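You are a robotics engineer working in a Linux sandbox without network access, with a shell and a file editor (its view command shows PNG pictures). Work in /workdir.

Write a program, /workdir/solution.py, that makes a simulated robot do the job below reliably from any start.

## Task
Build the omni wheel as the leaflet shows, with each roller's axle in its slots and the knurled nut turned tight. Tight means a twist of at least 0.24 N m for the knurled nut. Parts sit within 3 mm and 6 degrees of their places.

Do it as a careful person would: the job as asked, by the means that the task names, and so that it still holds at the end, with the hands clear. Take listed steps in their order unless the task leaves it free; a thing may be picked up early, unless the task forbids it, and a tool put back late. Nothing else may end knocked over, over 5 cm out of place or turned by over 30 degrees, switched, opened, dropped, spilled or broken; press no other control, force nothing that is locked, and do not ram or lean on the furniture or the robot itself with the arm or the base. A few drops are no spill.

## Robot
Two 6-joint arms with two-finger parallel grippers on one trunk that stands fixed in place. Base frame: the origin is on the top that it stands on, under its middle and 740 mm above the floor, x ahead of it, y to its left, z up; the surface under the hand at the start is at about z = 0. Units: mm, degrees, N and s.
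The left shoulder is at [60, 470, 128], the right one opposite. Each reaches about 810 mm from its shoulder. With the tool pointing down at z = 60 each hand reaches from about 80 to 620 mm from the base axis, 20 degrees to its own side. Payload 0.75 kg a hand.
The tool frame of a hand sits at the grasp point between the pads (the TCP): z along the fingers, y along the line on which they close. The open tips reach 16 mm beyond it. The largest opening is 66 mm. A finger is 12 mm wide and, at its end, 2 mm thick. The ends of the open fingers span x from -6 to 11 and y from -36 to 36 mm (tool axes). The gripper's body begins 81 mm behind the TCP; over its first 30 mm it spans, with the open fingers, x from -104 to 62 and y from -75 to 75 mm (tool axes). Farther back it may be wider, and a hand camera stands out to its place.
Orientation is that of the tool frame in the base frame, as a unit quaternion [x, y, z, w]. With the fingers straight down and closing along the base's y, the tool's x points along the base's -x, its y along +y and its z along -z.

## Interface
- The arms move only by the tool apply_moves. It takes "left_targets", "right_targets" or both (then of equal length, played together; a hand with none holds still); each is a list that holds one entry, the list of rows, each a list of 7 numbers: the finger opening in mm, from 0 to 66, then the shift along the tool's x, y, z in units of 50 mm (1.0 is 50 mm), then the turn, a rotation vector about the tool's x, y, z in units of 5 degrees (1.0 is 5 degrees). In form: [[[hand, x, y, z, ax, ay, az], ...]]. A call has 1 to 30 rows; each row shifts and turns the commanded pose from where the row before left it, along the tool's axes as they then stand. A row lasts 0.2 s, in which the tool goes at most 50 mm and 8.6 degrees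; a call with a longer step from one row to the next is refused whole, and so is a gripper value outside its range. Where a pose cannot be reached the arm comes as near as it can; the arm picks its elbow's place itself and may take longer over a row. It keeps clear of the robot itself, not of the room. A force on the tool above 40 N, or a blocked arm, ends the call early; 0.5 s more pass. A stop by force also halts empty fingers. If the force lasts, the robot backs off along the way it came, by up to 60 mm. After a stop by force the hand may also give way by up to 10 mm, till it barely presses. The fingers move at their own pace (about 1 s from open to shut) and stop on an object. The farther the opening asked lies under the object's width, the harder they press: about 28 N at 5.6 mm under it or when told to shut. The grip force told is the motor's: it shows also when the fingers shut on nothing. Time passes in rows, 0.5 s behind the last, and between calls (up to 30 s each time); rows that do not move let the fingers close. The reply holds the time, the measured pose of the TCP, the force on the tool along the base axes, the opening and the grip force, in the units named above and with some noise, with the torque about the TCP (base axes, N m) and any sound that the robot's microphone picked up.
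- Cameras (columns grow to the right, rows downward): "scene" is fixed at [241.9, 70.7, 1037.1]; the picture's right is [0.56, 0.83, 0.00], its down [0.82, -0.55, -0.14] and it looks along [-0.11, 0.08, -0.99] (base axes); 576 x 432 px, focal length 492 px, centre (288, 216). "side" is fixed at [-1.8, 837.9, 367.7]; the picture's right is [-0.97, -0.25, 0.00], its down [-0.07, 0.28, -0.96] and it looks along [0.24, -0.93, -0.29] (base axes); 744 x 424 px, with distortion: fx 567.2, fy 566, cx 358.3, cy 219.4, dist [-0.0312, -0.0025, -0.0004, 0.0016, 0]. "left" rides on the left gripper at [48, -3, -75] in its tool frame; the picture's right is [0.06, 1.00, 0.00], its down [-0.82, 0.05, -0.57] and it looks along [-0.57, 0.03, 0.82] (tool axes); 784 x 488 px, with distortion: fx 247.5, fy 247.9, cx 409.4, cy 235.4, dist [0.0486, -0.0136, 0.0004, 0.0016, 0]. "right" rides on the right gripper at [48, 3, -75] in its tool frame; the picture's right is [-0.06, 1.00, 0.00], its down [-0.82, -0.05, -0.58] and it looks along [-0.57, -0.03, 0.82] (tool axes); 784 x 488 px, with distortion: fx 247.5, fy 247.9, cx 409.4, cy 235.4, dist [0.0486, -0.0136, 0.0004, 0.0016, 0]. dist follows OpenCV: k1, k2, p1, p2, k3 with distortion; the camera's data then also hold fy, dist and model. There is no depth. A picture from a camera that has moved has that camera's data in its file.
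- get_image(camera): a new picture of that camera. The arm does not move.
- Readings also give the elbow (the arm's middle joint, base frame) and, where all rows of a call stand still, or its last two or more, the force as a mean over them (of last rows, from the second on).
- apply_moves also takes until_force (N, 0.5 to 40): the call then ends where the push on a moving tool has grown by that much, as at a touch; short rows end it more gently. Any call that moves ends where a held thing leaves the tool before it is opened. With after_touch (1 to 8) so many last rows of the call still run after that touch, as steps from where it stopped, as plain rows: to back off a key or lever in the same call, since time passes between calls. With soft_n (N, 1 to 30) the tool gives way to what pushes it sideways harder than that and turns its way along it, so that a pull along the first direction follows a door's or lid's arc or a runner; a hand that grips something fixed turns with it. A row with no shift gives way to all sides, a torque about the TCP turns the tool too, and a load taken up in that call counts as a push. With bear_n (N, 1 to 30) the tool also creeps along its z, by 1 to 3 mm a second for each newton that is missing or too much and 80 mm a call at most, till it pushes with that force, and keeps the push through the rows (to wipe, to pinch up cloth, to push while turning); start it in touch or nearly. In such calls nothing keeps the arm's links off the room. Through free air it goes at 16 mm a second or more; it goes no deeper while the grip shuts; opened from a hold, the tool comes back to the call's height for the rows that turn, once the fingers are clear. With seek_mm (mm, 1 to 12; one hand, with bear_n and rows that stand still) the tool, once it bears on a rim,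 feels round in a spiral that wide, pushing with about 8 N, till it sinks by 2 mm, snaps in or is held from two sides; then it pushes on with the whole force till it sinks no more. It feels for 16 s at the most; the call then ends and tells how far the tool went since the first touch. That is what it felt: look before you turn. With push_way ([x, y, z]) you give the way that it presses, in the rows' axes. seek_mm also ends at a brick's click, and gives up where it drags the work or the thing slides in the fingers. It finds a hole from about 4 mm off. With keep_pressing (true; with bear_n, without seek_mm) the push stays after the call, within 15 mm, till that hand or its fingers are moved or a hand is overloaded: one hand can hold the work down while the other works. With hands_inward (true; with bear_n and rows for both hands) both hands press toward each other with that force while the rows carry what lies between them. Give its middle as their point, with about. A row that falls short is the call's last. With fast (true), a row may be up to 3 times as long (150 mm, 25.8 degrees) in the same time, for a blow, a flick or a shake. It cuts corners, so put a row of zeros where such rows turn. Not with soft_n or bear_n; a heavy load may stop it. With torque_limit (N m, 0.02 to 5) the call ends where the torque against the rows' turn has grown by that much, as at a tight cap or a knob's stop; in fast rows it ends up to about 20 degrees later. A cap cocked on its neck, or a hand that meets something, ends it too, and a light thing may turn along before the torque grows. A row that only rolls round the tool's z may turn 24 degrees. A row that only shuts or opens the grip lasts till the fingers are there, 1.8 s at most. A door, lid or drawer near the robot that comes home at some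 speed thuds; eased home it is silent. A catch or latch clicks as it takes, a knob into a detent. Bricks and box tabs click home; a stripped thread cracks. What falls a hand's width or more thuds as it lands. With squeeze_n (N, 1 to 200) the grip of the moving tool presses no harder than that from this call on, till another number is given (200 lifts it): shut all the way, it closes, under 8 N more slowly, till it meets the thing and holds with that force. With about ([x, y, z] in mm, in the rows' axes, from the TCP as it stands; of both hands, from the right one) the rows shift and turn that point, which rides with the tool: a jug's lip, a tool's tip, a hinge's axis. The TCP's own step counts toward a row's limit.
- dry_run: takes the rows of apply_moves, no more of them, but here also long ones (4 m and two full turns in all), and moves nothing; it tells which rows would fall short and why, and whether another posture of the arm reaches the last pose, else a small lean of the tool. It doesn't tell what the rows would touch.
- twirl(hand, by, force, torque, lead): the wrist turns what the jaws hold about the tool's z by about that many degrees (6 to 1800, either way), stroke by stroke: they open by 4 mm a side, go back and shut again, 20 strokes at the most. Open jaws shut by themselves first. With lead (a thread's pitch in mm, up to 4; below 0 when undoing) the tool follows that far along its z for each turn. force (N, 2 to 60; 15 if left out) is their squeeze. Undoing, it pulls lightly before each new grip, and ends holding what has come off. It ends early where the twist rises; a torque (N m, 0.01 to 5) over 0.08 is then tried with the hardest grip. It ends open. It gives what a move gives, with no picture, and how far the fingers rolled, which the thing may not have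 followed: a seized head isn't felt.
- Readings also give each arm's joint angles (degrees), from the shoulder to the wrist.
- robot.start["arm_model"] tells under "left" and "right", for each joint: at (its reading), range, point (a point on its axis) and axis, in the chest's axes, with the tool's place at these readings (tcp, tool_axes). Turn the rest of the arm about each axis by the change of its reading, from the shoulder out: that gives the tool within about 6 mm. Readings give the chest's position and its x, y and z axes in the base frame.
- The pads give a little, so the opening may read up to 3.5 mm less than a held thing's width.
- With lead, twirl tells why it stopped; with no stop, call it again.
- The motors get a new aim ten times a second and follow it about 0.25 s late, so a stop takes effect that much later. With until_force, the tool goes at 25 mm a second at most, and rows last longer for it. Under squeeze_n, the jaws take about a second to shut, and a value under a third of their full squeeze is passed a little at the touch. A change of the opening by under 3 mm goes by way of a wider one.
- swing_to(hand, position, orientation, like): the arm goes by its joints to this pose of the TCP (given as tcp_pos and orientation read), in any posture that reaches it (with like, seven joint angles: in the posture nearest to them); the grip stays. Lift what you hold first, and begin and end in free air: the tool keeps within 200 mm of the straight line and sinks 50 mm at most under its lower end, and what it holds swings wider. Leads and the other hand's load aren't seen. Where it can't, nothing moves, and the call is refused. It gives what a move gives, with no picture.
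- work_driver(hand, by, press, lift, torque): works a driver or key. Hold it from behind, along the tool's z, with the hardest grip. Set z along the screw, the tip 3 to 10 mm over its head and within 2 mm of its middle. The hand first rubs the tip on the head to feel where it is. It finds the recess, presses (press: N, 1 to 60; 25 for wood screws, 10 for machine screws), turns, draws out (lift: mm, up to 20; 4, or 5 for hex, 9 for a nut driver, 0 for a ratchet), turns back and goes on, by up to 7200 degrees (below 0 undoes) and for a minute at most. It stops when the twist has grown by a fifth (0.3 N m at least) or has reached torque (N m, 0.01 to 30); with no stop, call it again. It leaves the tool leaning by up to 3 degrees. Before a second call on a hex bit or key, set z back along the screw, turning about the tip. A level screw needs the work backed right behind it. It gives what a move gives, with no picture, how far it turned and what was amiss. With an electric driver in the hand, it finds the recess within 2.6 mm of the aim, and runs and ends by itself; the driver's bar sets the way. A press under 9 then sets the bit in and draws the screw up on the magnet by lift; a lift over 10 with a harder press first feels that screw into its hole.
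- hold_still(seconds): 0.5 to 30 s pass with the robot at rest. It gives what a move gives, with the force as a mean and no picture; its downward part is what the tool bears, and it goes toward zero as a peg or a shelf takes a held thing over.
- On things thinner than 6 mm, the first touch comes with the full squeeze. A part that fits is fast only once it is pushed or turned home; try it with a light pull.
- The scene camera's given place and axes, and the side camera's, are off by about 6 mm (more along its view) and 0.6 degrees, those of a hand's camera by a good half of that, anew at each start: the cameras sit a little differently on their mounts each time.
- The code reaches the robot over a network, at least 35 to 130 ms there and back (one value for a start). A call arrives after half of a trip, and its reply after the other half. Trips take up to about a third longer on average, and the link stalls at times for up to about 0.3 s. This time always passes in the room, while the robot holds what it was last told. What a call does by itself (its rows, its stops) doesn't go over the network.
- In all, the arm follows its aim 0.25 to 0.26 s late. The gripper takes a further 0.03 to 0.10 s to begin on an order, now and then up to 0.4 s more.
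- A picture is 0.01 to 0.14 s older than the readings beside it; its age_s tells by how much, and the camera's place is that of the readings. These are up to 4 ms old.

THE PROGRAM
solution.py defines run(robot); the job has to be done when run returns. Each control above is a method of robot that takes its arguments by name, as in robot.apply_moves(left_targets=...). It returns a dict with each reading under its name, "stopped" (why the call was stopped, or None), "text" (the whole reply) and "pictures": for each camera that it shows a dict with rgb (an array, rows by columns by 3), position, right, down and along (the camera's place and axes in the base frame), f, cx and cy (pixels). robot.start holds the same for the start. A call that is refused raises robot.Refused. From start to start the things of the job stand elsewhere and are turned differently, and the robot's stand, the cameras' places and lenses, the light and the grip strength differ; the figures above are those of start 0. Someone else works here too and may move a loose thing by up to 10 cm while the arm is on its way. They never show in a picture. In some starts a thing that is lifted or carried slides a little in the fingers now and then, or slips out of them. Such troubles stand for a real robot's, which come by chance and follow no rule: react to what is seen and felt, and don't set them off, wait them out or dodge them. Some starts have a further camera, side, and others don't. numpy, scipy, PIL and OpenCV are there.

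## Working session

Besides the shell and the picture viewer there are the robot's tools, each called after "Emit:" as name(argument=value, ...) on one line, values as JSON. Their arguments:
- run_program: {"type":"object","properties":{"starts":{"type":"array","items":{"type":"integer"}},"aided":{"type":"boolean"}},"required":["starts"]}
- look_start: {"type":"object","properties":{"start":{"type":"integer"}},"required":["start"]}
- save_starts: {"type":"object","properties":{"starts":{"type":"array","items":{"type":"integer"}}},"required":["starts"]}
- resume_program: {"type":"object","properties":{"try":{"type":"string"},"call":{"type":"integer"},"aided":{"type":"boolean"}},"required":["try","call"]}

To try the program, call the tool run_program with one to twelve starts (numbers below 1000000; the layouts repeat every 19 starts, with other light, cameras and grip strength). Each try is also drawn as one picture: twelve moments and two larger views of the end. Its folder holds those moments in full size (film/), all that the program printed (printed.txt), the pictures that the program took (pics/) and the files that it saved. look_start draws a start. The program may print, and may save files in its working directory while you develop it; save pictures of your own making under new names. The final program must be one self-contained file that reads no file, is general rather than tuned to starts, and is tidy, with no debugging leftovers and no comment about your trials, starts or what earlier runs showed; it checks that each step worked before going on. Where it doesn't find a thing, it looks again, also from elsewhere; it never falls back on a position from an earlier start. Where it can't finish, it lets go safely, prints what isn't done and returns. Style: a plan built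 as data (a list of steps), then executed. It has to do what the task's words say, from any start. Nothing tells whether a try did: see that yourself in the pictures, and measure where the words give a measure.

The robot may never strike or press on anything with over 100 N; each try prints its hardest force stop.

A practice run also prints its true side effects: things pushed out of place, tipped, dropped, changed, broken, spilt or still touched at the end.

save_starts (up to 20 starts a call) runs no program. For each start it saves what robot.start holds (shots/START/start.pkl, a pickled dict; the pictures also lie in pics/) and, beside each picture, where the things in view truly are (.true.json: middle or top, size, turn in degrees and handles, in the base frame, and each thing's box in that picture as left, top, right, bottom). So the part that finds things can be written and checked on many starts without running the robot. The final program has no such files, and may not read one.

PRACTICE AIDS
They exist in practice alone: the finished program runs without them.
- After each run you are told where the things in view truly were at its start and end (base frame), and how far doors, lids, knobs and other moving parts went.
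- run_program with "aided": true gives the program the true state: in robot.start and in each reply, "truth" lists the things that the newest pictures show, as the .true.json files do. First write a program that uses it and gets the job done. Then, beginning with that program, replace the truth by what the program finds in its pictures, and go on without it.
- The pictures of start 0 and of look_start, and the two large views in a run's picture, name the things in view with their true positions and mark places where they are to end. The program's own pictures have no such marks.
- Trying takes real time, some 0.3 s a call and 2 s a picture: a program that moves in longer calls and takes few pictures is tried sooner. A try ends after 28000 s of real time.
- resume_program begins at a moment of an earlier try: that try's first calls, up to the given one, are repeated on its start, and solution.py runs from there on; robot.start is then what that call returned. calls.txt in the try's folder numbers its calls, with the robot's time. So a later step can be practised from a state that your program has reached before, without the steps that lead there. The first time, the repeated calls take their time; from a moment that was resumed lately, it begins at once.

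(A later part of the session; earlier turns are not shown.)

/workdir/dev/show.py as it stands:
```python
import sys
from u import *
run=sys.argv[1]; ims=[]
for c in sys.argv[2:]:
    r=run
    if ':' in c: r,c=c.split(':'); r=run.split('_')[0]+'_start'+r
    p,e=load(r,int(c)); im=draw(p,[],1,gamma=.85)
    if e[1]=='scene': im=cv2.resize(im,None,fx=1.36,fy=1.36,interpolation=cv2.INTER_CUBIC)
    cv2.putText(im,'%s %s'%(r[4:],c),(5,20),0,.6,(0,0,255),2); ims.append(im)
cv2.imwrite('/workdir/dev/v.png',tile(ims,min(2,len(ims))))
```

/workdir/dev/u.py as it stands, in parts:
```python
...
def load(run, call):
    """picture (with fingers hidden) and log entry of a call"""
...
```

View /workdir/runs/027_start39/film.png

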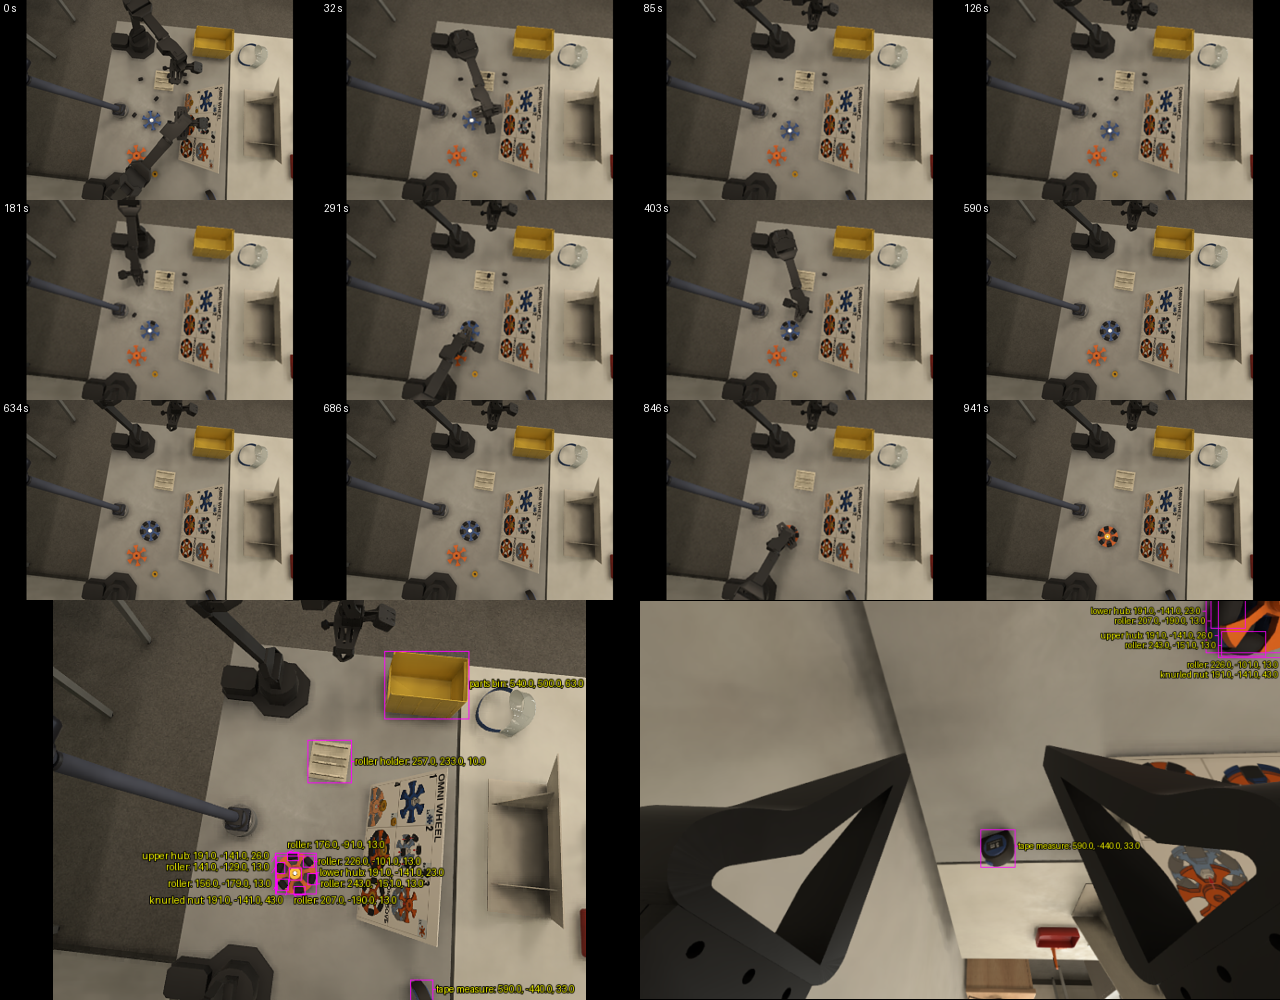

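```bash
cd /workdir && grep -n "held thing left" -B42 -A40 runs/027_start43/trace.txt | grep -v nudge | cut -c1-200 | head -90
```

```text
539-355   610 start_nut
540-355   610   take right nut@(389.0 -90.8 0.0 h-0.0 t0.0)
541-355   610     approach right nut@(389.0 -90.8 0.0 h-0.0 t0.0)
542-356   614         resume
543-358   616         move right to (389.3 -90.5 87.0 h-135.0 t0.0) miss [ 3.1 -0.8  2.4] roll 4
544-359   616         notice [nut@(390.8 -89.7 0.0 h0.0 t0.0)]
545-359   616       = [nut@(390.8 -89.7 0.0 h0.0 t0.0) hold(0.0,(391.1 -89.3 19.0 h-135.0 t0.0),50,34)]
550-364   624       descend 
551-365   625       set_grip 26.5 -> 33.0
552-368   629       see_load (0.4 0.0 18.9 h-134.2 t11.8) pitch -8.5
553-369   636     move right to (267.8 -74.5 102.9 h32.3 t0.0) miss [-0.2 -0.5 -0.8] roll -150
554-370   636     see_load (1.2 -0.1 19.2 h-134.8 t0.3) pitch -0.2
555-370   636     fit orange fit((267.7 -73.8 16.9 h8.7 t0.7),177,0.80)
556-372   638     see_load (1.4 -0.1 18.9 h-134.8 t0.3) pitch -0.2
557-372   638     fit orange fit((267.4 -74.1 16.8 h8.7 t0.3),197,0.80)
564-378   645     descend 
565-378   645   stroke right
566-379   646       press right 13 F[ 2.1  6.2 15.1]
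567-380   650       turn 300 stop False roll 149 twist 0.12 F[-0.7  0.  11.3] (261.7 -78.9 52.7 h93.8 t1.5)
568-381   651       press right 0 F[3.8 7.6 4.8]
569-382   652       set_grip 44.0 -> 43.8
570-383   652       fit orange fit((266.4 -75.9 17.0 h-3.0 t0.7),250,0.92)
571-383   652       see_nut 44.4 true [([264.0, -74.0, 52.0], 79.0, 0)]
572-383   652 run_nut_down
573-383   652   around_nut right -150.00
574-384   655       turn -299 stop False roll -149 twist -0.05 F[ 0.9  1.6 -1.1] (261.8 -79.1 53.1 h32.0 t1.3)
578-389   662       descend 
579-390   663     set_grip 26.0 -> 29.0
580-390   663   stroke right
581:391   665       STOPPED stopped in row 3 (right hand): the held thing left the tool; the commanded pose is now the measured one
582:391   665       !! press stopped in row 3 (right hand): the held thing left the tool; the commanded pose is now the measured one
583:391   665     !! stroke stopped in row 3 (right hand): the held thing left the tool; the commanded pose is now the measured one
584:391   665   !! run_nut_down stopped in row 3 (right hand): the held thing left the tool; the commanded pose is now the measured one
585-391   665 free_hands
586-392   666     set_grip 37.2 -> 37.5
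587-394   670 survey
588-394   670   search lower hub
589-396   678         resume
590-398   680         move right to (270.0 -470.0 250.0 h180.0 t0.0) miss [ 2.  -0.8  0.8] roll -0
591-399   680           fit orange fit((251.3 -87.0 16.0 h8.9 t0.0),50,0.67)
592-399   680         notice [holder@(307.0 126.3 0.0 h-0.1 t0.0) lower hub@(251.3 -87.0 0.0 h8.9 t0.0)]
593-399   680       overlook leaflet (474.0 -58.0 0.0 h-4.5 t0.0) bin [484. 326.]
594-399   680 inspect
595-400   685     move right to (258.0 -73.6 105.0 h-116.5 t0.0) miss [ 2.3 -0.1  2.7] roll 0
596-401   685     fit orange fit((250.0 -87.5 16.6 h8.8 t0.5),221,0.66)
597-401   685     see_nut 43.7 true [([247.0, -86.0, 52.0], 114.0, 0)]
598-401   685   = {0, 1, 2, 3, 4, 5} True 43.705596903573394
599-401   685 run_nut_down
600-401   685   around_nut right -150.00
601-402   691       move right to (250.0 -87.5 107.7 h33.6 t0.0) miss [-0.6 -0.8 -0.7] roll -150
602-403   691       fit orange fit((249.2 -87.5 17.0 h8.8 t0.4),202,0.81)
603-403   691       see_nut 43.4 true [([247.0, -86.0, 52.0], 114.0, 0)]
608-408   698       descend 
609-409   699       turn 0 stop False roll -150 twist 0.01 F[-0.9 -1.1  3. ] (248.5 -88.1 60.2 h34.0 t0.2)
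613-414   706       descend 
614-415   708     set_grip 26.0 -> 32.2
615-415   708   stroke right
616-416   709       press right 13 F[ 1.5  7.2 18.4]
617-417   712       STOPPED stopped in row 13 (right hand): the torque grew by the amount asked; the commanded pose is now the measured one
618-417   712       turn 300 stop True roll 132 twist -0.01 F[1.5 3.  4.3] (247.3 -90.8 52.8 h111.6 t0.5)
619-418   713       press right 0 F[-1.1  0.9 -6.4]
620-419   714       set_grip 44.0 -> 44.0
621-420   714       fit orange fit((246.4 -90.2 17.1 h3.9 t0.8),252,0.91)
622-420   714       see_nut 43.0 true [([244.0, -89.0, 51.0], -172.0, 0)]
623-420   714   around_nut right 150.00
624-421   715       turn 19 stop False roll 149 twist -0.04 F[-1.3 -2.9 -5.7] (246.8 -91.8 53.7 h94.4 t0.8)
```

```bash
cd /workdir && sed -n 556,582p runs/027_start43/trace.txt | cut -c1-200; sed -n 600,745p runs/027_start43/trace.txt | grep -v nudge | cut -c1-170
```

```text
372   638     see_load (1.4 -0.1 18.9 h-134.8 t0.3) pitch -0.2
372   638     fit orange fit((267.4 -74.1 16.8 h8.7 t0.3),197,0.80)
373   640       nudge z77.9 miss [ 0.5  0.5  0.2  0.1  0.2 -0.1] F[0.8 1.7 3.3]
374   641       nudge z72.9 miss [ 0.5  0.7  0.1  0.2  0.2 -0.1] F[1.9 2.8 4.2]
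375   642       nudge z72.9 miss [ 0.3  0.8  0.4  0.2  0.2 -0.1] F[0.7 1.5 3.8]
376   642       nudge z72.9 miss [-0.   0.8  0.8  0.1  0.2 -0.1] F[0.7 1.3 2.9]
377   643       nudge z68.9 miss [ 0.4 -0.4 -0.3  0.2  0.2 -0.2] F[1.2 1.9 3.2]
378   645       nudge z64.4 miss [-0.6 -0.3 -0.5  0.2  0.2 -0.2] F[2.4 2.3 5.9]
378   645     descend 
378   645   stroke right
379   646       press right 13 F[ 2.1  6.2 15.1]
380   650       turn 300 stop False roll 149 twist 0.12 F[-0.7  0.  11.3] (261.7 -78.9 52.7 h93.8 t1.5)
381   651       press right 0 F[3.8 7.6 4.8]
382   652       set_grip 44.0 -> 43.8
383   652       fit orange fit((266.4 -75.9 17.0 h-3.0 t0.7),250,0.92)
383   652       see_nut 44.4 true [([264.0, -74.0, 52.0], 79.0, 0)]
383   652 run_nut_down
383   652   around_nut right -150.00
384   655       turn -299 stop False roll -149 twist -0.05 F[ 0.9  1.6 -1.1] (261.8 -79.1 53.1 h32.0 t1.3)
387   660         nudge z71.4 miss [ 0.2 -0.6 -1.4  0.1  0.3 -0.1] F[1.6 2.8 5.3]
388   661         nudge z67.4 miss [-0.8 -0.7  1.1  0.1  0.3 -0.2] F[2.  1.8 3.9]
389   662         nudge z63.4 miss [-1.1 -0.6 -0.1  0.   0.2 -0.2] F[0.1 0.  3.9]
389   662       descend 
390   663     set_grip 26.0 -> 29.0
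390   663   stroke right
391   665       STOPPED stopped in row 3 (right hand): the held thing left the tool; the commanded pose is now the measured one
391   665       !! press stopped in row 3 (right hand): the held thing left the tool; the commanded pose is now the measured one
401   685   around_nut right -150.00
402   691       move right to (250.0 -87.5 107.7 h33.6 t0.0) miss [-0.6 -0.8 -0.7] roll -150
403   691       fit orange fit((249.2 -87.5 17.0 h8.8 t0.4),202,0.81)
403   691       see_nut 43.4 true [([247.0, -86.0, 52.0], 114.0, 0)]
408   698       descend 
409   699       turn 0 stop False roll -150 twist 0.01 F[-0.9 -1.1  3. ] (248.5 -88.1 60.2 h34.0 t0.2)
414   706       descend 
415   708     set_grip 26.0 -> 32.2
415   708   stroke right
416   709       press right 13 F[ 1.5  7.2 18.4]
417   712       STOPPED stopped in row 13 (right hand): the torque grew by the amount asked; the commanded pose is now the measured one
417   712       turn 300 stop True roll 132 twist -0.01 F[1.5 3.  4.3] (247.3 -90.8 52.8 h111.6 t0.5)
418   713       press right 0 F[-1.1  0.9 -6.4]
419   714       set_grip 44.0 -> 44.0
420   714       fit orange fit((246.4 -90.2 17.1 h3.9 t0.8),252,0.91)
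420   714       see_nut 43.0 true [([244.0, -89.0, 51.0], -172.0, 0)]
420   714   around_nut right 150.00
421   715       turn 19 stop False roll 149 twist -0.04 F[-1.3 -2.9 -5.7] (246.8 -91.8 53.7 h94.4 t0.8)
426   723       descend 
427   725     set_grip 26.0 -> 32.8
428   727     turn -150 stop False roll 1 twist -0.05 F[-1.7 -3.2  5.7] (246.5 -90.8 62.6 h-117.0 t1.0)
429   728     set_grip 44.0 -> 43.8
429   728   around_nut right -150.00
430   730       turn -150 stop False roll -150 twist 0.02 F[-0.5 -0.5  2.6] (246.6 -91.5 60.6 h33.7 t0.8)
431   732     set_grip 26.0 -> 32.8
431   732   stroke right
432   733       press right 13 F[ 2.   7.3 14.6]
433   738       turn 301 stop False roll 149 twist 0.02 F[ 3.4  5.2 11.7] (245.6 -93.4 56.4 h95.1 t0.2)
434   739       press right 0 F[ 3.1  6.2 -3.7]
435   740       set_grip 44.0 -> 44.0
436   740       fit orange fit((246.0 -93.8 16.9 h3.0 t0.8),208,0.86)
436   740       see_nut 42.3 true [([244.0, -92.0, 50.0], 49.0, 0)]
436   740   around_nut right -150.00
437   743       turn -297 stop False roll -149 twist -0.05 F[ 3.2  4.9 -3.5] (246.3 -93.3 57.4 h32.5 t0.3)
442   751       descend 
443   753     set_grip 26.0 -> 32.0
443   753   stroke right
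444   754       press right 13 F[ 0.3  1.7 12.6]
445   757       turn 300 stop False roll 149 twist 0.07 F[ 3.5  8.5 17.4] (245.1 -94.2 59.5 h95.0 t0.4)
446   758       press right 0 F[ 4.3  9.7 -3.5]
447   760       set_grip 44.0 -> 44.0
448   760       fit orange fit((245.1 -94.9 16.9 h3.1 t0.7),210,0.87)
448   760       see_nut 41.0 true [([243.0, -93.0, 48.0], 112.0, 0)]
448   760   around_nut right -150.00
449   763       turn -298 stop False roll -150 twist -0.03 F[ 1.5  2.2 -3.4] (245.7 -95.3 61.2 h33.2 t0.2)
450   764     set_grip 26.0 -> 32.0
450   764   stroke right
451   766       press right 13 F[ 0.9  2.6 13.1]
452   770       turn 301 stop False roll 149 twist 0.10 F[-0.4  0.5  9.9] (244.7 -96.2 59.3 h94.5 t0.5)
453   771       press right 0 F[ 1.6  4.3 -0.2]
454   772       set_grip 44.0 -> 44.0
455   772       fit orange fit((244.5 -96.8 16.9 h3.9 t0.7),210,0.86)
455   772       see_nut 39.4 true [([242.0, -95.0, 47.0], 172.0, 0)]
455   772   around_nut right -150.00
456   775       turn -298 stop False roll -149 twist -0.01 F[ 3.1  6.1 -2.1] (244.9 -96.6 61.7 h33.0 t0.4)
461   783       descend 
462   785     set_grip 26.0 -> 32.0
462   785   stroke right
463   786       press right 13 F[ 2.1  4.1 12.9]
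464   789       turn 301 stop False roll 149 twist 0.10 F[ 2.3  3.7 13.9] (244.0 -99.2 56.3 h95.0 t0.2)
465   790       press right 0 F[ 4.8  7.4 -6. ]
466   791       set_grip 44.0 -> 44.0
467   791       fit orange fit((243.9 -99.4 17.0 h3.1 t0.7),206,0.85)
467   791       see_nut 38.0 true [([241.0, -98.0, 46.0], -127.0, 0)]
467   791   around_nut right -150.00
468   795       turn -298 stop False roll -149 twist -0.04 F[ 0.9  2.2 -3.2] (244.4 -99.2 59.0 h32.9 t0.1)
469   796     set_grip 26.0 -> 32.2
469   796   stroke right
470   797       press right 13 F[ 3.2  8.2 14.1]
471   801       turn 301 stop False roll 149 twist -0.03 F[ 2.8  4.3 12.5] (243.2 -100.3 56.9 h94.8 t0.2)
472   802       press right 0 F[ 4.3 10.9 -1.7]
473   803       set_grip 44.0 -> 44.0
474   803       fit orange fit((243.3 -101.6 16.7 h3.3 t0.7),214,0.88)
474   803       see_nut 36.5 true [([241.0, -100.0, 44.0], -67.0, 0)]
474   803   around_nut right -150.00
475   806       turn -298 stop False roll -150 twist 0.02 F[ 2.3  4.1 -2.5] (243.4 -100.6 59.4 h33.2 t0.1)
476   807     set_grip 26.0 -> 32.2
476   807   stroke right
477   809       press right 13 F[ 3.3  9.2 12.9]
478   811       STOPPED stopped in row 8 (right hand): the torque grew by the amount asked; the commanded pose is now the measured one
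478   811       turn 301 stop True roll -3 twist -0.02 F[-1.7 -4.2 -0.2] (243.0 -102.1 58.3 h-113.4 t0.3)
479   812       press right 0 F[3.6 8.2 1. ]
480   813       set_grip 44.0 -> 44.0
481   813       fit orange fit((243.8 -100.8 17.0 h-14.1 t0.5),241,0.92)
481   813       see_nut 35.9 true [([241.0, -100.0, 43.0], 145.0, 0)]
481   813 tighten
481   813   around_nut right 102.69 2
482   815       turn 106 stop False roll 102 twist -0.04 F[ 1.4  2.1 -2.9] (243.9 -101.5 59.5 h141.2 t0.3)
483   817     turn 6 stop False roll 108 twist 0.08 F[ 1.6  4.8 -3.4] (243.4 -101.2 60.0 h135.2 t0.2)
484   818     set_grip 0.0 -> 32.2
485   822     move left to (173.4 62.5 150.0 h109.8 t2.5) miss [1.2 0.6 0.3] roll -4
486   826     sweep left tip [193.   -7.2 110.6] q [ 75.3   5.  121.9  -4.1  -1.1   3.4] F[ 2.8 -8.8 -1.5]
487   829     sweep left tip [209.8 -63.3  47. ] q [ 75.4  21.8 111.6   1.2  -7.1  -2.1] F[-1.2  7.6  2.5]
492   836     press left 20 F[-1.  -0.1 35.3]
493   838     turn 2 stop False roll 110 twist 0.07 F[-1.  -1.4 -8.5] (243.6 -101.1 62.4 h133.1 t0.4)
494   839     turn 2 stop False roll 113 twist 0.10 F[ 1.2  1.4 -5.2] (243.4 -102.3 61.1 h130.4 t0.2)
495   841     turn 2 stop False roll 115 twist 0.24 F[ 2.4  4.2 -3.8] (243.3 -102.5 60.8 h128.5 t0.2)
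496   843     turn 2 stop False roll 117 twist 0.27 F[ 2.3  2.  -5.1] (243.1 -102.6 60.8 h126.0 t0.2)
497   844     turn 2 stop False roll 120 twist 0.36 F[ 2.8  4.4 -4.2] (243.0 -102.7 60.9 h123.6 t0.2)
498   846     turn 2 stop False roll 122 twist 0.30 F[ 1.3  0.7 -6.5] (242.6 -102.8 61.0 h121.1 t0.2)
499   848     turn 2 stop False roll 125 twist 0.31 F[-0.3  1.8 -6. ] (242.1 -102.9 61.0 h118.9 t0.1)
500   850     turn 2 stop False roll 127 twist 0.34 F[ 0.8  2.8 -4.8] (241.7 -102.9 61.0 h116.3 t0.0)
501   852     turn 2 stop False roll 129 twist 0.30 F[-1.  -0.8 -6.5] (241.3 -102.9 61.1 h114.3 t0.1)
502   853     turn 2 stop False roll 132 twist 0.28 F[-3.8 -3.9 -7.4] (240.8 -102.7 61.2 h111.5 t0.0)
503   855     turn 2 stop False roll 135 twist 0.28 F[-2.  -2.1 -5.6] (240.5 -102.6 61.5 h108.9 t0.0)
504   857     turn 2 stop False roll 137 twist 0.21 F[-2.1 -3.  -8.6] (240.1 -102.4 61.5 h106.6 t0.1)
505   858     turn 2 stop False roll 140 twist 0.25 F[-4.4 -4.3 -8.9] (240.0 -102.1 61.4 h103.9 t0.1)
506   860     turn 2 stop False roll 143 twist 0.05 F[-2.8 -0.3 -8.4] (239.8 -101.7 61.7 h100.6 t0.1)
507   862     turn 2 stop False roll 146 twist 0.10 F[-2.2  0.2 -6.8] (239.8 -101.3 61.9 h98.2 t0.2)
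508   864     turn 2 stop False roll 148 twist 0.13 F[-1.1  2.7 -6.5] (239.8 -100.7 62.1 h95.7 t0.3)
509   866     turn 2 stop False roll 151 twist 0.13 F[ 0.2  4.7 -5.3] (239.8 -100.3 62.2 h93.4 t0.4)
510   867     turn 2 stop False roll 153 twist 0.20 F[ 0.1  5.6 -5.1] (239.6 -99.9 62.2 h91.0 t0.5)
511   869     turn 2 stop False roll 156 twist 0.20 F[-0.6  5.1 -4.8] (239.4 -99.7 62.2 h88.6 t0.6)
512   871     turn 2 stop False roll 158 twist 0.23 F[-0.7  4.7 -3.9] (239.3 -99.6 62.2 h86.5 t0.6)
513   872     press right 0 F[ 4.2  7.6 -5.8]
514   873     set_grip 44.0 -> 44.2
515   876     sweep left tip [210.1 -63.5  49. ] q [ 75.4  21.6 111.7   0.8  -7.3  -1.5] F[ 0.1  0.  -6.1]
516   878     sweep left tip [193.1  -5.7 109.8] q [ 75.4   4.9 122.5   2.7  -1.8  -3.3] F[ 2.2 -8.1 -3.3]
517   882     sweep left tip [173.3  72.2 134.5] q [74.1 13.3 87.6 -0.8 79.2  0. ] F[-2.2  9.7 -3.9]
518   882     fit orange fit((238.5 -107.9 15.3 h-23.5 t0.7),222,0.87)
518   882     see_nut 35.9 true [([237.0, -106.0, 43.0], 127.0, 0)]
518   882   = twists [np.float64(0.2798744591737456)] true [([237.0, -106.0, 43.0], 127.0, 0)] [([237.0, -106.0, 23.0], 157.0, 0)]
518   882 tighten
518   882   around_nut right 103.59 2
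519   887       move left to (270.0 470.0 250.0 h180.0 t0.0) miss [ 2.7  1.7 -8. ] roll 0
520   891       move right to (240.1 -109.2 103.0 h140.2 t0.0) miss [-1.3 -0.  -8.6] roll 102
521   891       fit orange fit((239.2 -107.1 16.8 h-23.6 t1.1),214,0.80)
521   891       see_nut 34.3 true [([237.0, -106.0, 43.0], 127.0, 0)]
```

```bash
cd /workdir && for s in 39 51; do echo == $s; grep -n " start_nut" -A200 runs/027_start$s/trace.txt | grep -v "nudge\|fit or\|around_nut\|stroke\|descend" | cut -c1-150 | head -70; done
```

```text
== 39
620:405   739 start_nut
621-405   739   take right nut@(256.7 -352.1 0.0 h0.0 t0.0)
622-405   739     approach right nut@(256.7 -352.1 0.0 h0.0 t0.0)
623-406   743         move right to (257.2 -351.8 87.0 h-150.0 t0.0) miss [ 0.6 -0.4 -7.6] roll 1
624-407   743         notice [nut@(257.0 -352.4 0.0 h-0.0 t0.0)]
625-407   743       = [nut@(257.0 -352.4 0.0 h-0.0 t0.0) hold(0.0,(257.4 -352.1 19.0 h-150.0 t0.0),50,34)]
631-413   753       set_grip 26.5 -> 32.2
632-416   757       see_load (0.8 -0.1 18.1 h-149.9 t0.3) pitch -0.2
633-418   764     move right to (197.8 -105.7 102.1 h39.2 t0.0) miss [-2.4  2.1 -2. ] roll -150
634-419   764     see_load (0.7 -0.0 18.1 h-149.9 t0.3) pitch -0.3
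636-421   766     see_load (0.7 -0.1 18.0 h-137.9 t0.3) pitch -0.3
645-427   773       press right 13 F[ 1.7  6.  15. ]
646-428   777       turn 300 stop False roll 149 twist 0.09 F[-0.1 -2.4 13.8] (196.8 -110.5 60.7 h100.3 t1.6)
647-429   778       press right 0 F[-2.1 -2.8 -4.9]
648-430   779       set_grip 44.0 -> 43.9
650-431   779       see_nut 43.7 true [([198.0, -110.0, 52.0], -4.0, 0)]
651-431   779 run_nut_down
653-432   782       turn -299 stop False roll -149 twist 0.03 F[ 1.   3.9 -1.4] (196.7 -112.0 61.8 h38.4 t2.0)
654-433   784     set_grip 26.0 -> 32.0
656-434   785       press right 13 F[ 2.1 11.2 19.9]
657-435   788       turn 300 stop False roll 149 twist 0.06 F[ 1.5  4.6 13.1] (196.3 -114.1 57.8 h100.1 t2.7)
658-436   790       press right 0 F[0.4 2.5 0.4]
659-437   791       set_grip 44.0 -> 43.9
661-438   791       see_nut 42.3 true [([198.0, -115.0, 50.0], 55.0, 0)]
663-439   794       turn -299 stop False roll -149 twist 0.01 F[ 1.1  4.5 -1.5] (196.6 -116.1 58.6 h37.9 t3.1)
668-445   803     set_grip 26.0 -> 32.0
670-446   804       press right 13 F[ 1.5  6.3 18. ]
671-447   808       turn 300 stop False roll 149 twist 0.07 F[ 2.5  5.6 17.9] (194.8 -121.3 58.5 h99.9 t1.0)
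672-448   809       press right 0 F[ 0.9  4.8 -3.8]
673-449   810       set_grip 44.0 -> 43.9
675-450   810       see_nut 40.8 true [([196.0, -120.0, 49.0], 115.0, 0)]
677-451   813       turn -299 stop False roll -149 twist -0.01 F[ 1.6  3.2 -2.2] (195.1 -123.2 58.7 h37.7 t1.3)
678-452   814     set_grip 26.0 -> 32.0
680-453   816       press right 13 F[ 4.4 11.3 21.2]
681-454   820       turn 300 stop False roll 149 twist 0.08 F[ 2.5  6.9 15.2] (193.9 -126.7 55.3 h99.6 t2.3)
682-455   821       press right 0 F[ 1.1  3.1 -0.1]
683-456   822       set_grip 44.0 -> 43.9
685-457   822       see_nut 39.4 true [([195.0, -127.0, 47.0], 174.0, 0)]
687-458   825       turn -299 stop False roll -149 twist -0.04 F[ 0.8  2.2 -2.7] (193.7 -128.6 56.1 h37.9 t2.8)
692-464   834     set_grip 26.0 -> 32.0
694-465   835       press right 13 F[ 0.7  3.6 15.3]
695-466   838       turn 300 stop False roll 149 twist 0.02 F[ 1.   5.1 14.8] (192.6 -131.1 56.6 h99.2 t0.6)
696-467   839       press right 0 F[ 2.4  4.8 -3.6]
697-468   840       set_grip 44.0 -> 43.9
699-469   840       see_nut 38.0 true [([195.0, -131.0, 46.0], -125.0, 0)]
701-470   844       turn -300 stop False roll -149 twist 0.02 F[ 1.5  5.5 -2.2] (192.2 -133.1 57.1 h38.0 t1.1)
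702-471   845     set_grip 26.0 -> 32.0
704-472   846       press right 13 F[ 3.9  9.8 23.1]
705-473   850       turn 300 stop False roll 149 twist 0.07 F[-0.6  1.  14.5] (191.8 -137.8 54.0 h99.0 t2.3)
706-474   851       press right 0 F[-0.4  1.2 -0.5]
707-475   852       set_grip 44.0 -> 43.9
709-476   852       see_nut 36.3 true [([193.0, -137.0, 44.0], -66.0, 0)]
711-477   856       turn -300 stop False roll -150 twist 0.00 F[ 1.6  4.9 -1.8] (191.4 -139.2 54.8 h37.8 t2.7)
716-483   864     set_grip 26.0 -> 32.0
718-484   866       press right 13 F[-0.4  3.5 17.5]
719-485   868       STOPPED stopped in row 10 (right hand): the torque grew by the amount asked; the commanded pose is now the measured one
720-485   868       turn 300 stop True roll 39 twist 0.00 F[-0.4 -3.1 -0.4] (189.9 -142.5 54.7 h-150.4 t1.3)
721-486   870       press right 0 F[ 1.3  2.9 -7.7]
722-487   870       set_grip 44.0 -> 43.9
724-488   870       see_nut 35.5 true [([191.0, -142.0, 43.0], 108.0, 0)]
725-488   870 tighten
727-489   872       turn 76 stop False roll 113 twist 0.03 F[ 3.1  5.1 -2.8] (190.4 -141.6 57.4 h135.6 t0.8)
732-495   882     turn 6 stop False roll 119 twist -0.07 F[-0.8 -1.5  2.2] (191.0 -143.9 56.4 h129.2 t0.5)
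733-496   883     set_grip 0.0 -> 32.4
734-497   887     move left to (168.4 35.0 150.0 h105.2 t1.2) miss [2.5 1.2 1.2] roll -1
735-498   892     sweep left tip [185.6 -33.5 109.1] q [ 76.3   8.7 116.6  -4.5   0.5   4. ] F[ 1.8 -9.5 -0.6]
736-499   894     sweep left tip [198.9 -90.7  44.6] q [ 76.4  25.1 105.5   0.1  -4.3  -0.8] F[-1.8  7.9  2.6]
737-504   901     press left 20 F[ 1.1 -5.8 33.6]
738-505   903     turn 2 stop False roll 121 twist 0.11 F[0.4 3.8 9.8] (191.0 -143.9 56.1 h126.9 t0.5)
739-506   904     turn 2 stop False roll 123 twist 0.21 F[-1.9 -5.1  4.6] (191.0 -144.0 56.0 h124.8 t0.5)
== 51
438:340   556 start_nut
439-340   556   take right nut@(392.1 -294.2 0.0 h0.0 t0.0)
440-340   556     approach right nut@(392.1 -294.2 0.0 h0.0 t0.0)
441-341   560         move right to (392.5 -294.0 87.0 h-150.0 t0.0) miss [-0.7  0.1 -2.1] roll -2
442-342   560         notice [nut@(392.3 -295.1 0.0 h-0.0 t0.0)]
443-342   560       = [nut@(392.3 -295.1 0.0 h-0.0 t0.0) hold(0.0,(392.7 -294.9 19.0 h-150.0 t0.0),50,34)]
449-348   571       set_grip 26.5 -> 32.5
450-351   574       see_load (-0.1 -0.0 17.9 h-150.1 t0.4) pitch -0.3
451-352   582     move right to (303.5 21.7 101.9 h33.7 t0.0) miss [ 0.  -0.4  2.9] roll -150
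452-353   582     see_load (-0.2 -0.0 17.8 h-150.1 t0.6) pitch -0.5
454-355   584     see_load (-0.2 -0.0 17.8 h-150.1 t0.8) pitch -0.6
467-365   595       press right 13 F[ 0.5  1.  21.4]
468-366   598       turn 300 stop False roll 149 twist 0.03 F[ 3.4  7.1 21.7] (303.1 23.2 59.2 h94.9 t0.4)
469-367   600       press right 0 F[-2.9 -7.1 -2.3]
470-368   601       set_grip 44.0 -> 43.9
472-369   601       see_nut 43.8 true [([301.0, 20.0, 52.0], 52.0, 0)]
473-369   601 run_nut_down
475-370   605       turn -299 stop False roll -150 twist -0.04 F[1.1 3.3 0.4] (303.3 22.7 59.5 h33.5 t0.3)
482-378   616     set_grip 26.0 -> 32.0
484-379   617       press right 13 F[ 3.   7.4 25.6]
485-380   620       turn 300 stop False roll 149 twist 0.05 F[-1.4 -0.9 17.5] (302.4 22.4 59.9 h94.7 t0.4)
486-381   622       press right 0 F[-0.3  0.4 -0.1]
487-382   623       set_grip 44.0 -> 43.9
489-383   623       see_nut 42.3 true [([301.0, 20.0, 50.0], 111.0, 0)]
491-384   626       turn -299 stop False roll -150 twist 0.02 F[2.6 4.6 0.5] (302.9 21.6 60.6 h33.5 t0.3)
492-385   628     set_grip 26.0 -> 32.0
494-386   629       press right 13 F[ 4.1 11.  23.1]
495-387   633       turn 300 stop False roll 149 twist 0.06 F[-2.3 -2.9 17. ] (302.2 21.3 54.1 h94.4 t0.2)
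496-388   634       press right 0 F[-0.3  0.3  7.1]
497-389   635       set_grip 44.0 -> 43.9
499-390   635       see_nut 40.9 true [([301.0, 18.0, 49.0], 170.0, 0)]
501-391   639       turn -299 stop False roll -149 twist 0.02 F[-1.2 -4.4 -0.8] (302.6 20.4 54.7 h33.1 t0.3)
508-399   649     set_grip 26.0 -> 32.0
510-400   650       press right 13 F[-0.5 -1.5 21.4]
511-401   654       turn 300 stop False roll 149 twist 0.06 F[ 0.8  1.6 20.2] (301.8 20.2 57.3 h94.8 t0.4)
512-402   655       press right 0 F[ 0.7 -0.5 -0.6]
513-403   656       set_grip 44.0 -> 43.9
515-404   656       see_nut 39.5 true [([300.0, 17.0, 47.0], -129.0, 0)]
517-405   660       turn -299 stop False roll -150 twist 0.00 F[ 0.3  0.7 -1.4] (301.6 19.0 55.8 h33.6 t0.3)
523-412   669     set_grip 26.0 -> 32.0
525-413   670       press right 13 F[ 4.1  8.2 26.5]
526-414   674       turn 300 stop False roll 149 twist 0.06 F[-2.9 -6.5 19.3] (301.0 17.2 52.7 h94.6 t0.6)
527-415   675       press right 0 F[-1.1 -1.8  0.6]
528-416   676       set_grip 44.0 -> 43.9
530-417   676       see_nut 37.9 true [([299.0, 16.0, 46.0], -70.0, 0)]
532-418   680       turn -299 stop False roll -150 twist 0.01 F[-1.9 -3.7 -1. ] (302.5 16.5 52.0 h33.1 t0.6)
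537-424   688     set_grip 26.0 -> 32.0
539-425   690       press right 13 F[ 2.7  8.3 25.2]
540-426   693       turn 300 stop False roll 150 twist 0.05 F[ 1.1  0.8 22.6] (299.8 16.4 54.4 h94.2 t0.2)
541-427   694       press right 0 F[ 0.7  1.7 -0.3]
542-428   695       set_grip 44.0 -> 43.9
544-429   695       see_nut 36.4 true [([298.0, 13.0, 44.0], -10.0, 0)]
546-430   699       turn -299 stop False roll -150 twist -0.02 F[ 0.   1.7 -1.4] (299.9 15.0 52.8 h33.5 t0.5)
552-437   709     set_grip 26.0 -> 32.0
554-438   710       press right 13 F[ 0.1  3.6 23.9]
555-439   713       STOPPED stopped in row 9 (right hand): the torque grew by the amount asked; the commanded pose is now the measured one
556-439   713       turn 300 stop True roll 17 twist -0.06 F[ 4.5 10.   1.2] (299.7 15.8 55.0 h-132.9 t0.9)
557-440   714       press right 0 F[-0.4 -3.5 -5.4]
558-441   715       set_grip 44.0 -> 43.9
560-442   715       see_nut 35.5 true [([297.0, 11.0, 43.0], -175.0, 0)]
561-442   715 tighten
563-443   717       turn 78 stop False roll 93 twist -0.04 F[ 4.4  9.8 -1.6] (299.2 14.8 56.7 h151.0 t0.6)
568-449   728     turn 6 stop False roll 99 twist 0.01 F[-2.4 -4.  -0.1] (300.4 12.3 56.4 h144.6 t0.7)
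569-450   729     set_grip 0.0 -> 32.2
570-451   732     move left to (208.7 172.2 150.0 h113.6 t0.2) miss [ 0.2 -1.6 -1.6] roll 3
571-452   736     sweep left tip [243.6 107.9 112. ] q [ 63.4 -10.6 140.2  -1.7  -4.4   0.9] F[ 3.7 -7.7 -2.7]
572-453   739     sweep left tip [267.1  55.9  48.4] q [ 63.9   8.9 132.2   0.5 -15.   -1. ] F[-3.7  6.3  2. ]
573-458   746     press left 20 F[-1.4 -1.8 33.4]
574-459   748     turn 2 stop False roll 100 twist 0.24 F[-1.9 -3.9  1.7] (300.3 11.9 56.2 h143.1 t0.7)
575-460   750     turn 2 stop False roll 103 twist 0.25 F[-4.7 -8.1 -0.8] (299.9 12.0 56.2 h140.9 t0.7)
```

```bash
cd /workdir/dev && python3 - <<'E'
import pickle,glob
for d in ['025_start4','025_start23','025_start42','026_start4','026_start23','026_start42','027_start39','027_start43','027_start48','027_start51']:
    L=pickle.load(open(f'../runs/{d}/log.pkl','rb'))
    out=[]
    for e in L:
        if not e[6]: continue
        t={x['name']:x for x in e[6]}
        if 'knurled nut' in t and 'lower hub' in t and t['knurled nut']['centre'][2]<47 and t['knurled nut']['centre'][2]>40:
            out.append((e[0],e[2][0][:4],t['knurled nut']['centre'][2],(t['knurled nut']['yaw']-t['lower hub']['yaw'])%360))
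    print(d,out)
print(L[-1][6][-4:])
E
grep -n "twists" ../runs/02[56]*/trace.txt | cut -c1-220
```

```text
Traceback (most recent call last):
  File "<stdin>", line 3, in <module>
FileNotFoundError: [Errno 2] No such file or directory: '../runs/025_start4/log.pkl'
grep: ../runs/02[56]*/trace.txt: No such file or directory
```

```bash
cd /workdir && grep -n "passed its limit" -B24 -A6 runs/027_start53/trace.txt | head -40 | cut -c1-330; grep -n "does not go into" -B50 runs/027_start53/trace.txt | cut -c1-200 | head -70
```

```text
181-138   232       nudge z34.9 miss [-0.9 -0.7  0.3  0.5  0.5  0.2] F[-4.9 11.6  0.7]
182-139   233       nudge z30.9 miss [-1.5  0.7 -1.7  0.3  0.3  0.2] F[-1.9  3.8  2.1]
183-140   234       nudge z27.4 miss [-2.6  2.2 -4.4 -0.1 -0.   0.4] F[ 2.5 -4.  13.4]
184-141   235       nudge z27.4 miss [-2.2  1.5 -3.6 -0.4 -0.3  0.4] F[ 3.8 -5.6 14.3]
185-142   236       nudge z27.4 miss [-0.5  1.4  0.1 -0.6 -0.4 -0. ] F[ 4.9 -6.3 15.5]
186-143   237       nudge z23.4 miss [ 0.7 -0.3  2.8 -0.4 -0.3 -0. ] F[ 3.9 -7.   8.9]
187-144   238       nudge z20.2 miss [ 0.7 -0.3 -0.1 -0.5 -0.3 -0. ] F[ 3.6 -5.   9.4]
188-144   238     descend 
189-145   240     set_grip 33.0 -> 33.0
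190-148   244     fit blue fit((354.9 -12.0 0.1 h39.0 t0.4),331,0.88)
191-148   244     seat True [ 0.2  0.1 -0.7 -0.   1.4  1.3] 54 0.81
192-148   244 add_roller
193-148   244   take left roller@(266.1 261.9 11.5 h16.3 t0.0)
194-148   244     approach left roller@(266.1 261.9 11.5 h16.3 t0.0)
195-149   249         move left to (267.0 259.0 91.5 h106.3 t0.0) miss [ 3.1  0.8 -3.4] roll 29
196-150   249         notice [holder@(307.1 228.6 0.0 h-0.5 t0.0) roller@(379.5 341.7 11.5 h24.2 t0.0) roller@(267.5 261.7 15.1 h25.6 t1.0) roller@(129.8 280.2 19.6 h151.2 t0.8)]
197-151   256         move left to (269.3 262.1 95.1 h-139.4 t1.0) miss [-0.5  4.   1.4] roll -85
198-152   256         notice [holder@(307.0 229.2 0.0 h-0.5 t0.0) roller@(378.4 341.7 11.5 h23.6 t0.0) roller@(267.4 262.8 15.7 h25.7 t0.3)]
199-153   260         move left to (270.5 264.3 95.6 h-154.3 t0.3) miss [0.7 4.  1.5] roll -70
200-154   260         notice [holder@(307.1 229.5 0.0 h-0.5 t0.0) roller@(267.5 262.8 15.4 h25.6 t0.2) roller@(378.6 342.0 11.5 h24.0 t0.0)]
201-154   260       = [roller@(267.5 262.8 15.4 h25.6 t0.2) hold(12.2,(270.2 264.1 27.4 h-154.4 t0.2),27,23)]
202-156   265         nudge z52.4 miss [-0.1  0.8  0.2  0.2 -0.3  0.2] F[ 1.3 -0.8  4.4]
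203-157   267         nudge z41.4 miss [ 0.6  0.4 -0.5  0.2 -0.3  0.2] F[0.4 0.2 4. ]
204-158   268         nudge z33.4 miss [ 0.2 -0.7 -2.6  0.3 -0.3  0.3] F[-1.   0.9 17.8]
205:159   270         STOPPED stopped in row 5 (left hand): the force on the tool passed its limit at 46 N (the readings are from after the stop); the commanded pose is now the measured one
206:159   270         !! nudge stopped in row 5 (left hand): the force on the tool passed its limit at 46 N (the readings are from after the stop); the commanded pose is now the measured one
207:159   270       !! descend stopped in row 5 (left hand): the force on the tool passed its limit at 46 N (the readings are from after the stop); the commanded pose is now the measured one
208:159   270     !! take stopped in row 5 (left hand): the force on the tool passed its limit at 46 N (the readings are from after the stop); the commanded pose is now the measured one
209:159   270   !! add_roller stopped in row 5 (left hand): the force on the tool passed its limit at 46 N (the readings are from after the stop); the commanded pose is now the measured one
210-159   270 free_hands
211-161   274 survey
212-161   274   search lower hub
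213-162   277         move left to (270.0 470.0 250.0 h180.0 t0.0) miss [ 5.3  0.8 -8.6] roll -0
214-163   277           fit blue fit((354.7 -11.8 0.0 h39.4 t0.0),139,0.90)
215-163   277           fit orange fit((153.3 -132.3 -0.0 h38.7 t0.0),143,0.94)
223-165   283     seat True [-0.9 -0.3 -1.3  0.  -0.4  1.3] 44 0.76
224-165   283     seat False [ 0.5 -0.4  0.9 -0.  -0.5 -0.1] 10 0.15
225-165   283     seat False [ 0.1  2.6 -0.1 -0.  -3.2 -1.8] 12 0.18
226-165   283     seat False [0. 0. 0. 0. 0. 0.] 0 0.00
227-165   283       fit blue fit((354.8 -12.1 0.0 h39.1 t0.7),267,0.75)
228-165   283     notice [lower hub@(354.8 -12.1 0.0 h39.1 t0.0)]
229-165   283   = {1, 2} False None
230-165   283 add_roller
231-165   283   take left roller@(375.4 342.4 11.5 h24.7 t0.0)
232-165   283     approach left roller@(375.4 342.4 11.5 h24.7 t0.0)
233-166   290         move right to (270.0 -470.0 250.0 h180.0 t0.0) miss [ 4.2 -0.1 -8. ] roll -0
234-167   293         move left to (378.1 343.7 87.5 h-155.3 t0.0) miss [ 0.2 -1.  -8.4] roll -46
235-168   293         notice [roller@(379.1 342.5 11.5 h23.8 t0.0)]
236-168   293       = [roller@(379.1 342.5 11.5 h23.8 t0.0) hold(0.1,(381.9 343.7 19.5 h-156.2 t0.0),37,23)]
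237-170   298         nudge z44.5 miss [-0.9 -1.1 -0.6  0.5 -0.7  0.1] F[0.4 0.7 4.1]
238-171   299         nudge z44.5 miss [-0.3 -0.5  0.5  0.5 -0.6  0.1] F[ 2.1 -0.3  4.6]
239-172   300         nudge z33.5 miss [ 0.1 -0.3 -0.7  0.6 -0.7  0.2] F[ 1.7 -0.6  4.2]
240-173   302         nudge z25.5 miss [ 0.9  0.3  0.5  0.5 -0.7  0.2] F[ 1.4 -0.3  4.3]
241-174   303         nudge z19.5 miss [ 0.7  0.2 -0.3  0.5 -0.6  0.3] F[0.4 0.3 3.9]
242-174   303       descend 
243-175   305       set_grip 15.5 -> 21.1
244-178   309       see_load (2.0 0.0 7.9 h179.6 t1.1) pitch 1.0
245-179   313     move left to (396.3 19.3 74.9 h128.7 t1.1) miss [ -0.2   1.3 -10.6] roll -2
246-180   313     see_load (2.1 0.0 7.7 h179.3 t2.0) pitch 2.0
247-180   313     fit blue fit((355.3 -11.6 -0.1 h39.0 t0.4),314,0.88)
248-182   315     see_load (2.1 0.0 7.8 h179.6 t1.4) pitch 1.3
249-182   315     fit blue fit((355.0 -11.8 -0.2 h39.0 t0.2),324,0.86)
250-183   318       nudge z43.8 miss [-0.3  0.9 -0.1  0.1 -0.9  0.2] F[ 2.  -2.4  3.7]
251-184   319       nudge z38.8 miss [-1.1  1.  -3.8  0.1 -1.2  0.1] F[ 7.1 -8.7 15.1]
252-185   320       nudge z34.8 miss [-2.4  0.8 -7.3  0.1 -2.   0.2] F[ 6.3 -6.9 17.3]
253-186   322       nudge z34.8 miss [-2.6  1.4 -7.3 -0.2 -1.3  0.1] F[-7.2 10.6 15.2]
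254-186   322     descend BLOCKED
255-189   326     see_load (2.0 0.0 7.9 h179.6 t1.1) pitch 1.0
256-189   326     fit blue fit((355.5 -12.1 -0.1 h38.7 t0.4),319,0.85)
257-191   328     see_load (2.2 0.0 7.5 h179.5 t2.7) pitch 2.7
258-191   328     fit blue fit((355.2 -11.9 -0.3 h38.7 t0.1),306,0.86)
259-192   331       nudge z43.6 miss [-1.5  1.1 -1.9 -0.1  0.8 -0.3] F[-1.4  0.   3.6]
260-193   332       nudge z38.6 miss [-1.5  1.1 -3.5 -0.2  0.5 -0.2] F[ 6.9 -8.3 13.9]
261-194   334       nudge z34.6 miss [-2.2  1.3 -7.5 -0.2 -0.3 -0.3] F[ 6.9 -7.1 17.1]
262-195   335       nudge z34.6 miss [-2.7  1.5 -7.3 -0.3 -1.1 -0.2] F[ 7.1 -3.8 20.8]
263-195   335     descend BLOCKED
264-198   339     see_load (2.1 0.0 7.9 h179.6 t0.9) pitch 0.8
265-198   339     fit blue fit((355.1 -12.3 -0.2 h38.4 t0.3),315,0.88)
266-200   341     see_load (2.1 0.0 7.7 h179.6 t1.8) pitch 1.7
267-200   341     fit blue fit((355.4 -12.1 -0.2 h38.4 t0.3),312,0.83)
268-201   344       nudge z43.8 miss [-2.7 -0.5 -2.5 -0.  -0.7  0.3] F[ 2.4 -2.8  3.1]
269-202   346       nudge z38.8 miss [-2.3 -0.4 -3.8 -0.  -1.1  0.4] F[ 7.8 -8.7 14.4]
270-203   347       nudge z34.8 miss [-2.5 -0.3 -7.6 -0.  -1.8  0.5] F[ 7.2 -7.8 17.9]
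271-204   348       nudge z34.8 miss [-2.7 -0.1 -7.5 -0.2 -1.9  0. ] F[-6.3  8.9 13.5]
272-204   348     descend BLOCKED
273:206   352   !! add_roller the roller's axle does not go into its slots
```

```bash
cd /workdir/dev && python3 show.py 027_start53 182 191 154 227 165 163; sed -n 120,182p ../runs/027_start53/trace.txt | cut -c1-200
```

```text
 83   148       nudge z35.9 miss [ 0.5 -0.2  0.2 -0.3  0.4 -0.1] F[-11.8  14.4  -1. ]
 84   150       nudge z31.9 miss [-0.7 -0.2 -3.5 -0.3  0.1 -0.1] F[0.7 0.6 2.9]
 85   151       nudge z28.4 miss [-1.7 -0.2 -4.  -0.3 -0.2 -0.1] F[ 6.2 -6.3 11.5]
 86   152       nudge z28.4 miss [ 0.3 -0.5  2.8 -0.3  0.1 -0.1] F[ 3.4 -3.   4.3]
 87   153       nudge z24.4 miss [ 0.1 -0.5  0.  -0.3  0.1 -0.1] F[1.3 0.1 3.7]
 88   154       nudge z21.2 miss [ 0.6 -0.6 -0.  -0.3  0.  -0.1] F[ 2.1 -2.3  4. ]
 88   154     descend 
 89   156     set_grip 33.0 -> 33.0
 92   159     fit blue fit((354.9 -11.6 -0.3 h39.4 t0.3),484,0.95)
 92   159     seat True [ 0.4  0.2  0.  -0.  -1.3 -0. ] 54 0.81
 92   159 add_roller
 92   159   take left roller@(417.3 162.4 11.5 h8.3 t0.0)
 92   159     approach left roller@(417.3 162.4 11.5 h8.3 t0.0)
 93   166         move left to (414.4 161.9 87.5 h8.3 t0.0) miss [ 1.2 -0.5  1.2] roll 131
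 94   166         notice [holder@(306.2 228.3 0.0 h-0.6 t0.0) roller@(418.7 162.0 11.5 h7.8 t0.0)]
 94   166       = [roller@(418.7 162.0 11.5 h7.8 t0.0) hold(0.3,(415.7 161.5 19.5 h7.8 t0.0),37,23)]
 96   169         nudge z44.5 miss [ 0.2 -0.4 -1.  -0.2  0.1 -0.2] F[ 2.  -1.8  4. ]
 97   171         nudge z33.5 miss [-0.4 -0.5  0.9 -0.1  0.  -0.2] F[ 1.2 -1.   3. ]
 98   173         nudge z25.5 miss [-0.1  0.3 -0.4 -0.1  0.  -0.2] F[ 1.2 -0.9  3.6]
 99   174         nudge z19.5 miss [-0.7 -0.  -0.1 -0.1  0.1 -0. ] F[ 1.9 -1.7  4. ]
 99   174       descend 
100   175       set_grip 15.5 -> 21.1
103   179       see_load (3.4 -0.1 6.8 h-0.3 t0.9) pitch -0.9
104   186     move left to (349.6 40.2 73.9 h-170.9 t0.9) miss [0.3 2.5 3.8] roll -65
105   186     see_load (3.4 -0.1 6.7 h-0.4 t1.2) pitch -1.2
105   186     fit blue fit((355.0 -11.2 -0.1 h39.4 t0.1),445,0.94)
107   188     see_load (3.4 -0.1 6.7 h-0.2 t0.8) pitch -0.8
107   188     fit blue fit((354.9 -11.2 -0.1 h39.4 t0.0),451,0.97)
108   189       nudge z42.7 miss [ 0.5  1.4  0.2 -0.4 -0.2 -0. ] F[ 1.1 -2.4  3.2]
109   190       nudge z37.7 miss [-0.   0.1  1.2 -0.2 -0.2 -0. ] F[ 2.7 -1.6  3.7]
110   191       nudge z33.7 miss [ 0.2  0.4 -0.5 -0.2 -0.2 -0. ] F[0.4 0.8 3.4]
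111   192       nudge z29.7 miss [-0.1  0.2 -1.  -0.1 -0.3 -0. ] F[ 1.5 -1.9  2.9]
112   194       nudge z26.2 miss [-0.  -0.4 -0.  -0.1 -0.3  0. ] F[ 0.  -1.1  3. ]
113   195       nudge z22.2 miss [ 0.2 -0.2 -0.4 -0.  -0.3  0.1] F[ 2.7 -1.7  3.2]
114   196       nudge z19.0 miss [ 0.4  0.1  0.  -0.1 -0.3  0.1] F[ 1.4 -1.8  5.6]
114   196     descend 
115   198     set_grip 33.0 -> 33.0
118   202     fit blue fit((354.8 -11.3 -0.1 h39.4 t0.0),437,0.94)
118   202     seat True [ 0.3 -0.1 -0.3  0.  -1.1 -0.1] 50 0.72
118   202 add_roller
118   202   take left roller@(457.8 272.1 11.5 h96.9 t0.0)
118   202     approach left roller@(457.8 272.1 11.5 h96.9 t0.0)
119   208         move left to (458.2 269.1 87.5 h96.9 t0.0) miss [ 0.8 -0.   0.5] roll 56
120   208         notice [roller@(460.0 270.7 11.5 h97.2 t0.0)]
120   208       = [roller@(460.0 270.7 11.5 h97.2 t0.0) hold(0.1,(460.4 267.7 19.5 h97.2 t0.0),37,23)]
122   211         nudge z44.5 miss [ 0.1 -0.1  0.3  0.1 -0.1 -0. ] F[ 1.2 -0.3  3.3]
123   213         nudge z33.5 miss [ 0.3 -0.4 -0.3  0.1 -0.1 -0. ] F[ 2.  -0.6  3.3]
124   214         nudge z25.5 miss [ 0.2 -0.4  0.4  0.1 -0.2 -0.1] F[ 1.5 -0.6  3.9]
125   215         nudge z19.5 miss [ 0.3 -0.6 -0.   0.3 -0.1 -0.1] F[ 0.5 -1.2  2.6]
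125   215       descend 
126   217       set_grip 15.5 -> 21.1
129   221       see_load (2.9 0.0 8.0 h0.2 t0.8) pitch -0.8
130   225     move left to (305.1 4.4 75.0 h69.6 t0.8) miss [ 3.3 -3.   2.7] roll 48
131   225     see_load (3.0 0.1 7.9 h0.2 t0.7) pitch -0.7
131   225     fit blue fit((354.5 -11.5 0.0 h39.4 t0.4),306,0.89)
133   227     see_load (3.0 0.1 7.8 h0.2 t0.5) pitch -0.5
133   227     fit blue fit((354.6 -11.6 0.1 h39.5 t0.5),303,0.91)
134   228       nudge z43.9 miss [ 3.1 -2.6  2.1  0.4  0.4  0.3] F[-6.7 12.2 -1. ]
135   229       nudge z38.9 miss [ 0.6 -1.  -0.   0.3  0.3  0.2] F[-6.4 12.8 -1.1]
136   230       nudge z34.9 miss [ 0.4 -1.6 -0.8  0.6  0.6  0.2] F[-5.2 10.5  0.3]
137   231       nudge z34.9 miss [-0.7 -0.8  0.3  0.5  0.5  0.2] F[-5.8 11.3 -0.3]
138   232       nudge z34.9 miss [-0.9 -0.7  0.3  0.5  0.5  0.2] F[-4.9 11.6  0.7]
139   233       nudge z30.9 miss [-1.5  0.7 -1.7  0.3  0.3  0.2] F[-1.9  3.8  2.1]
```

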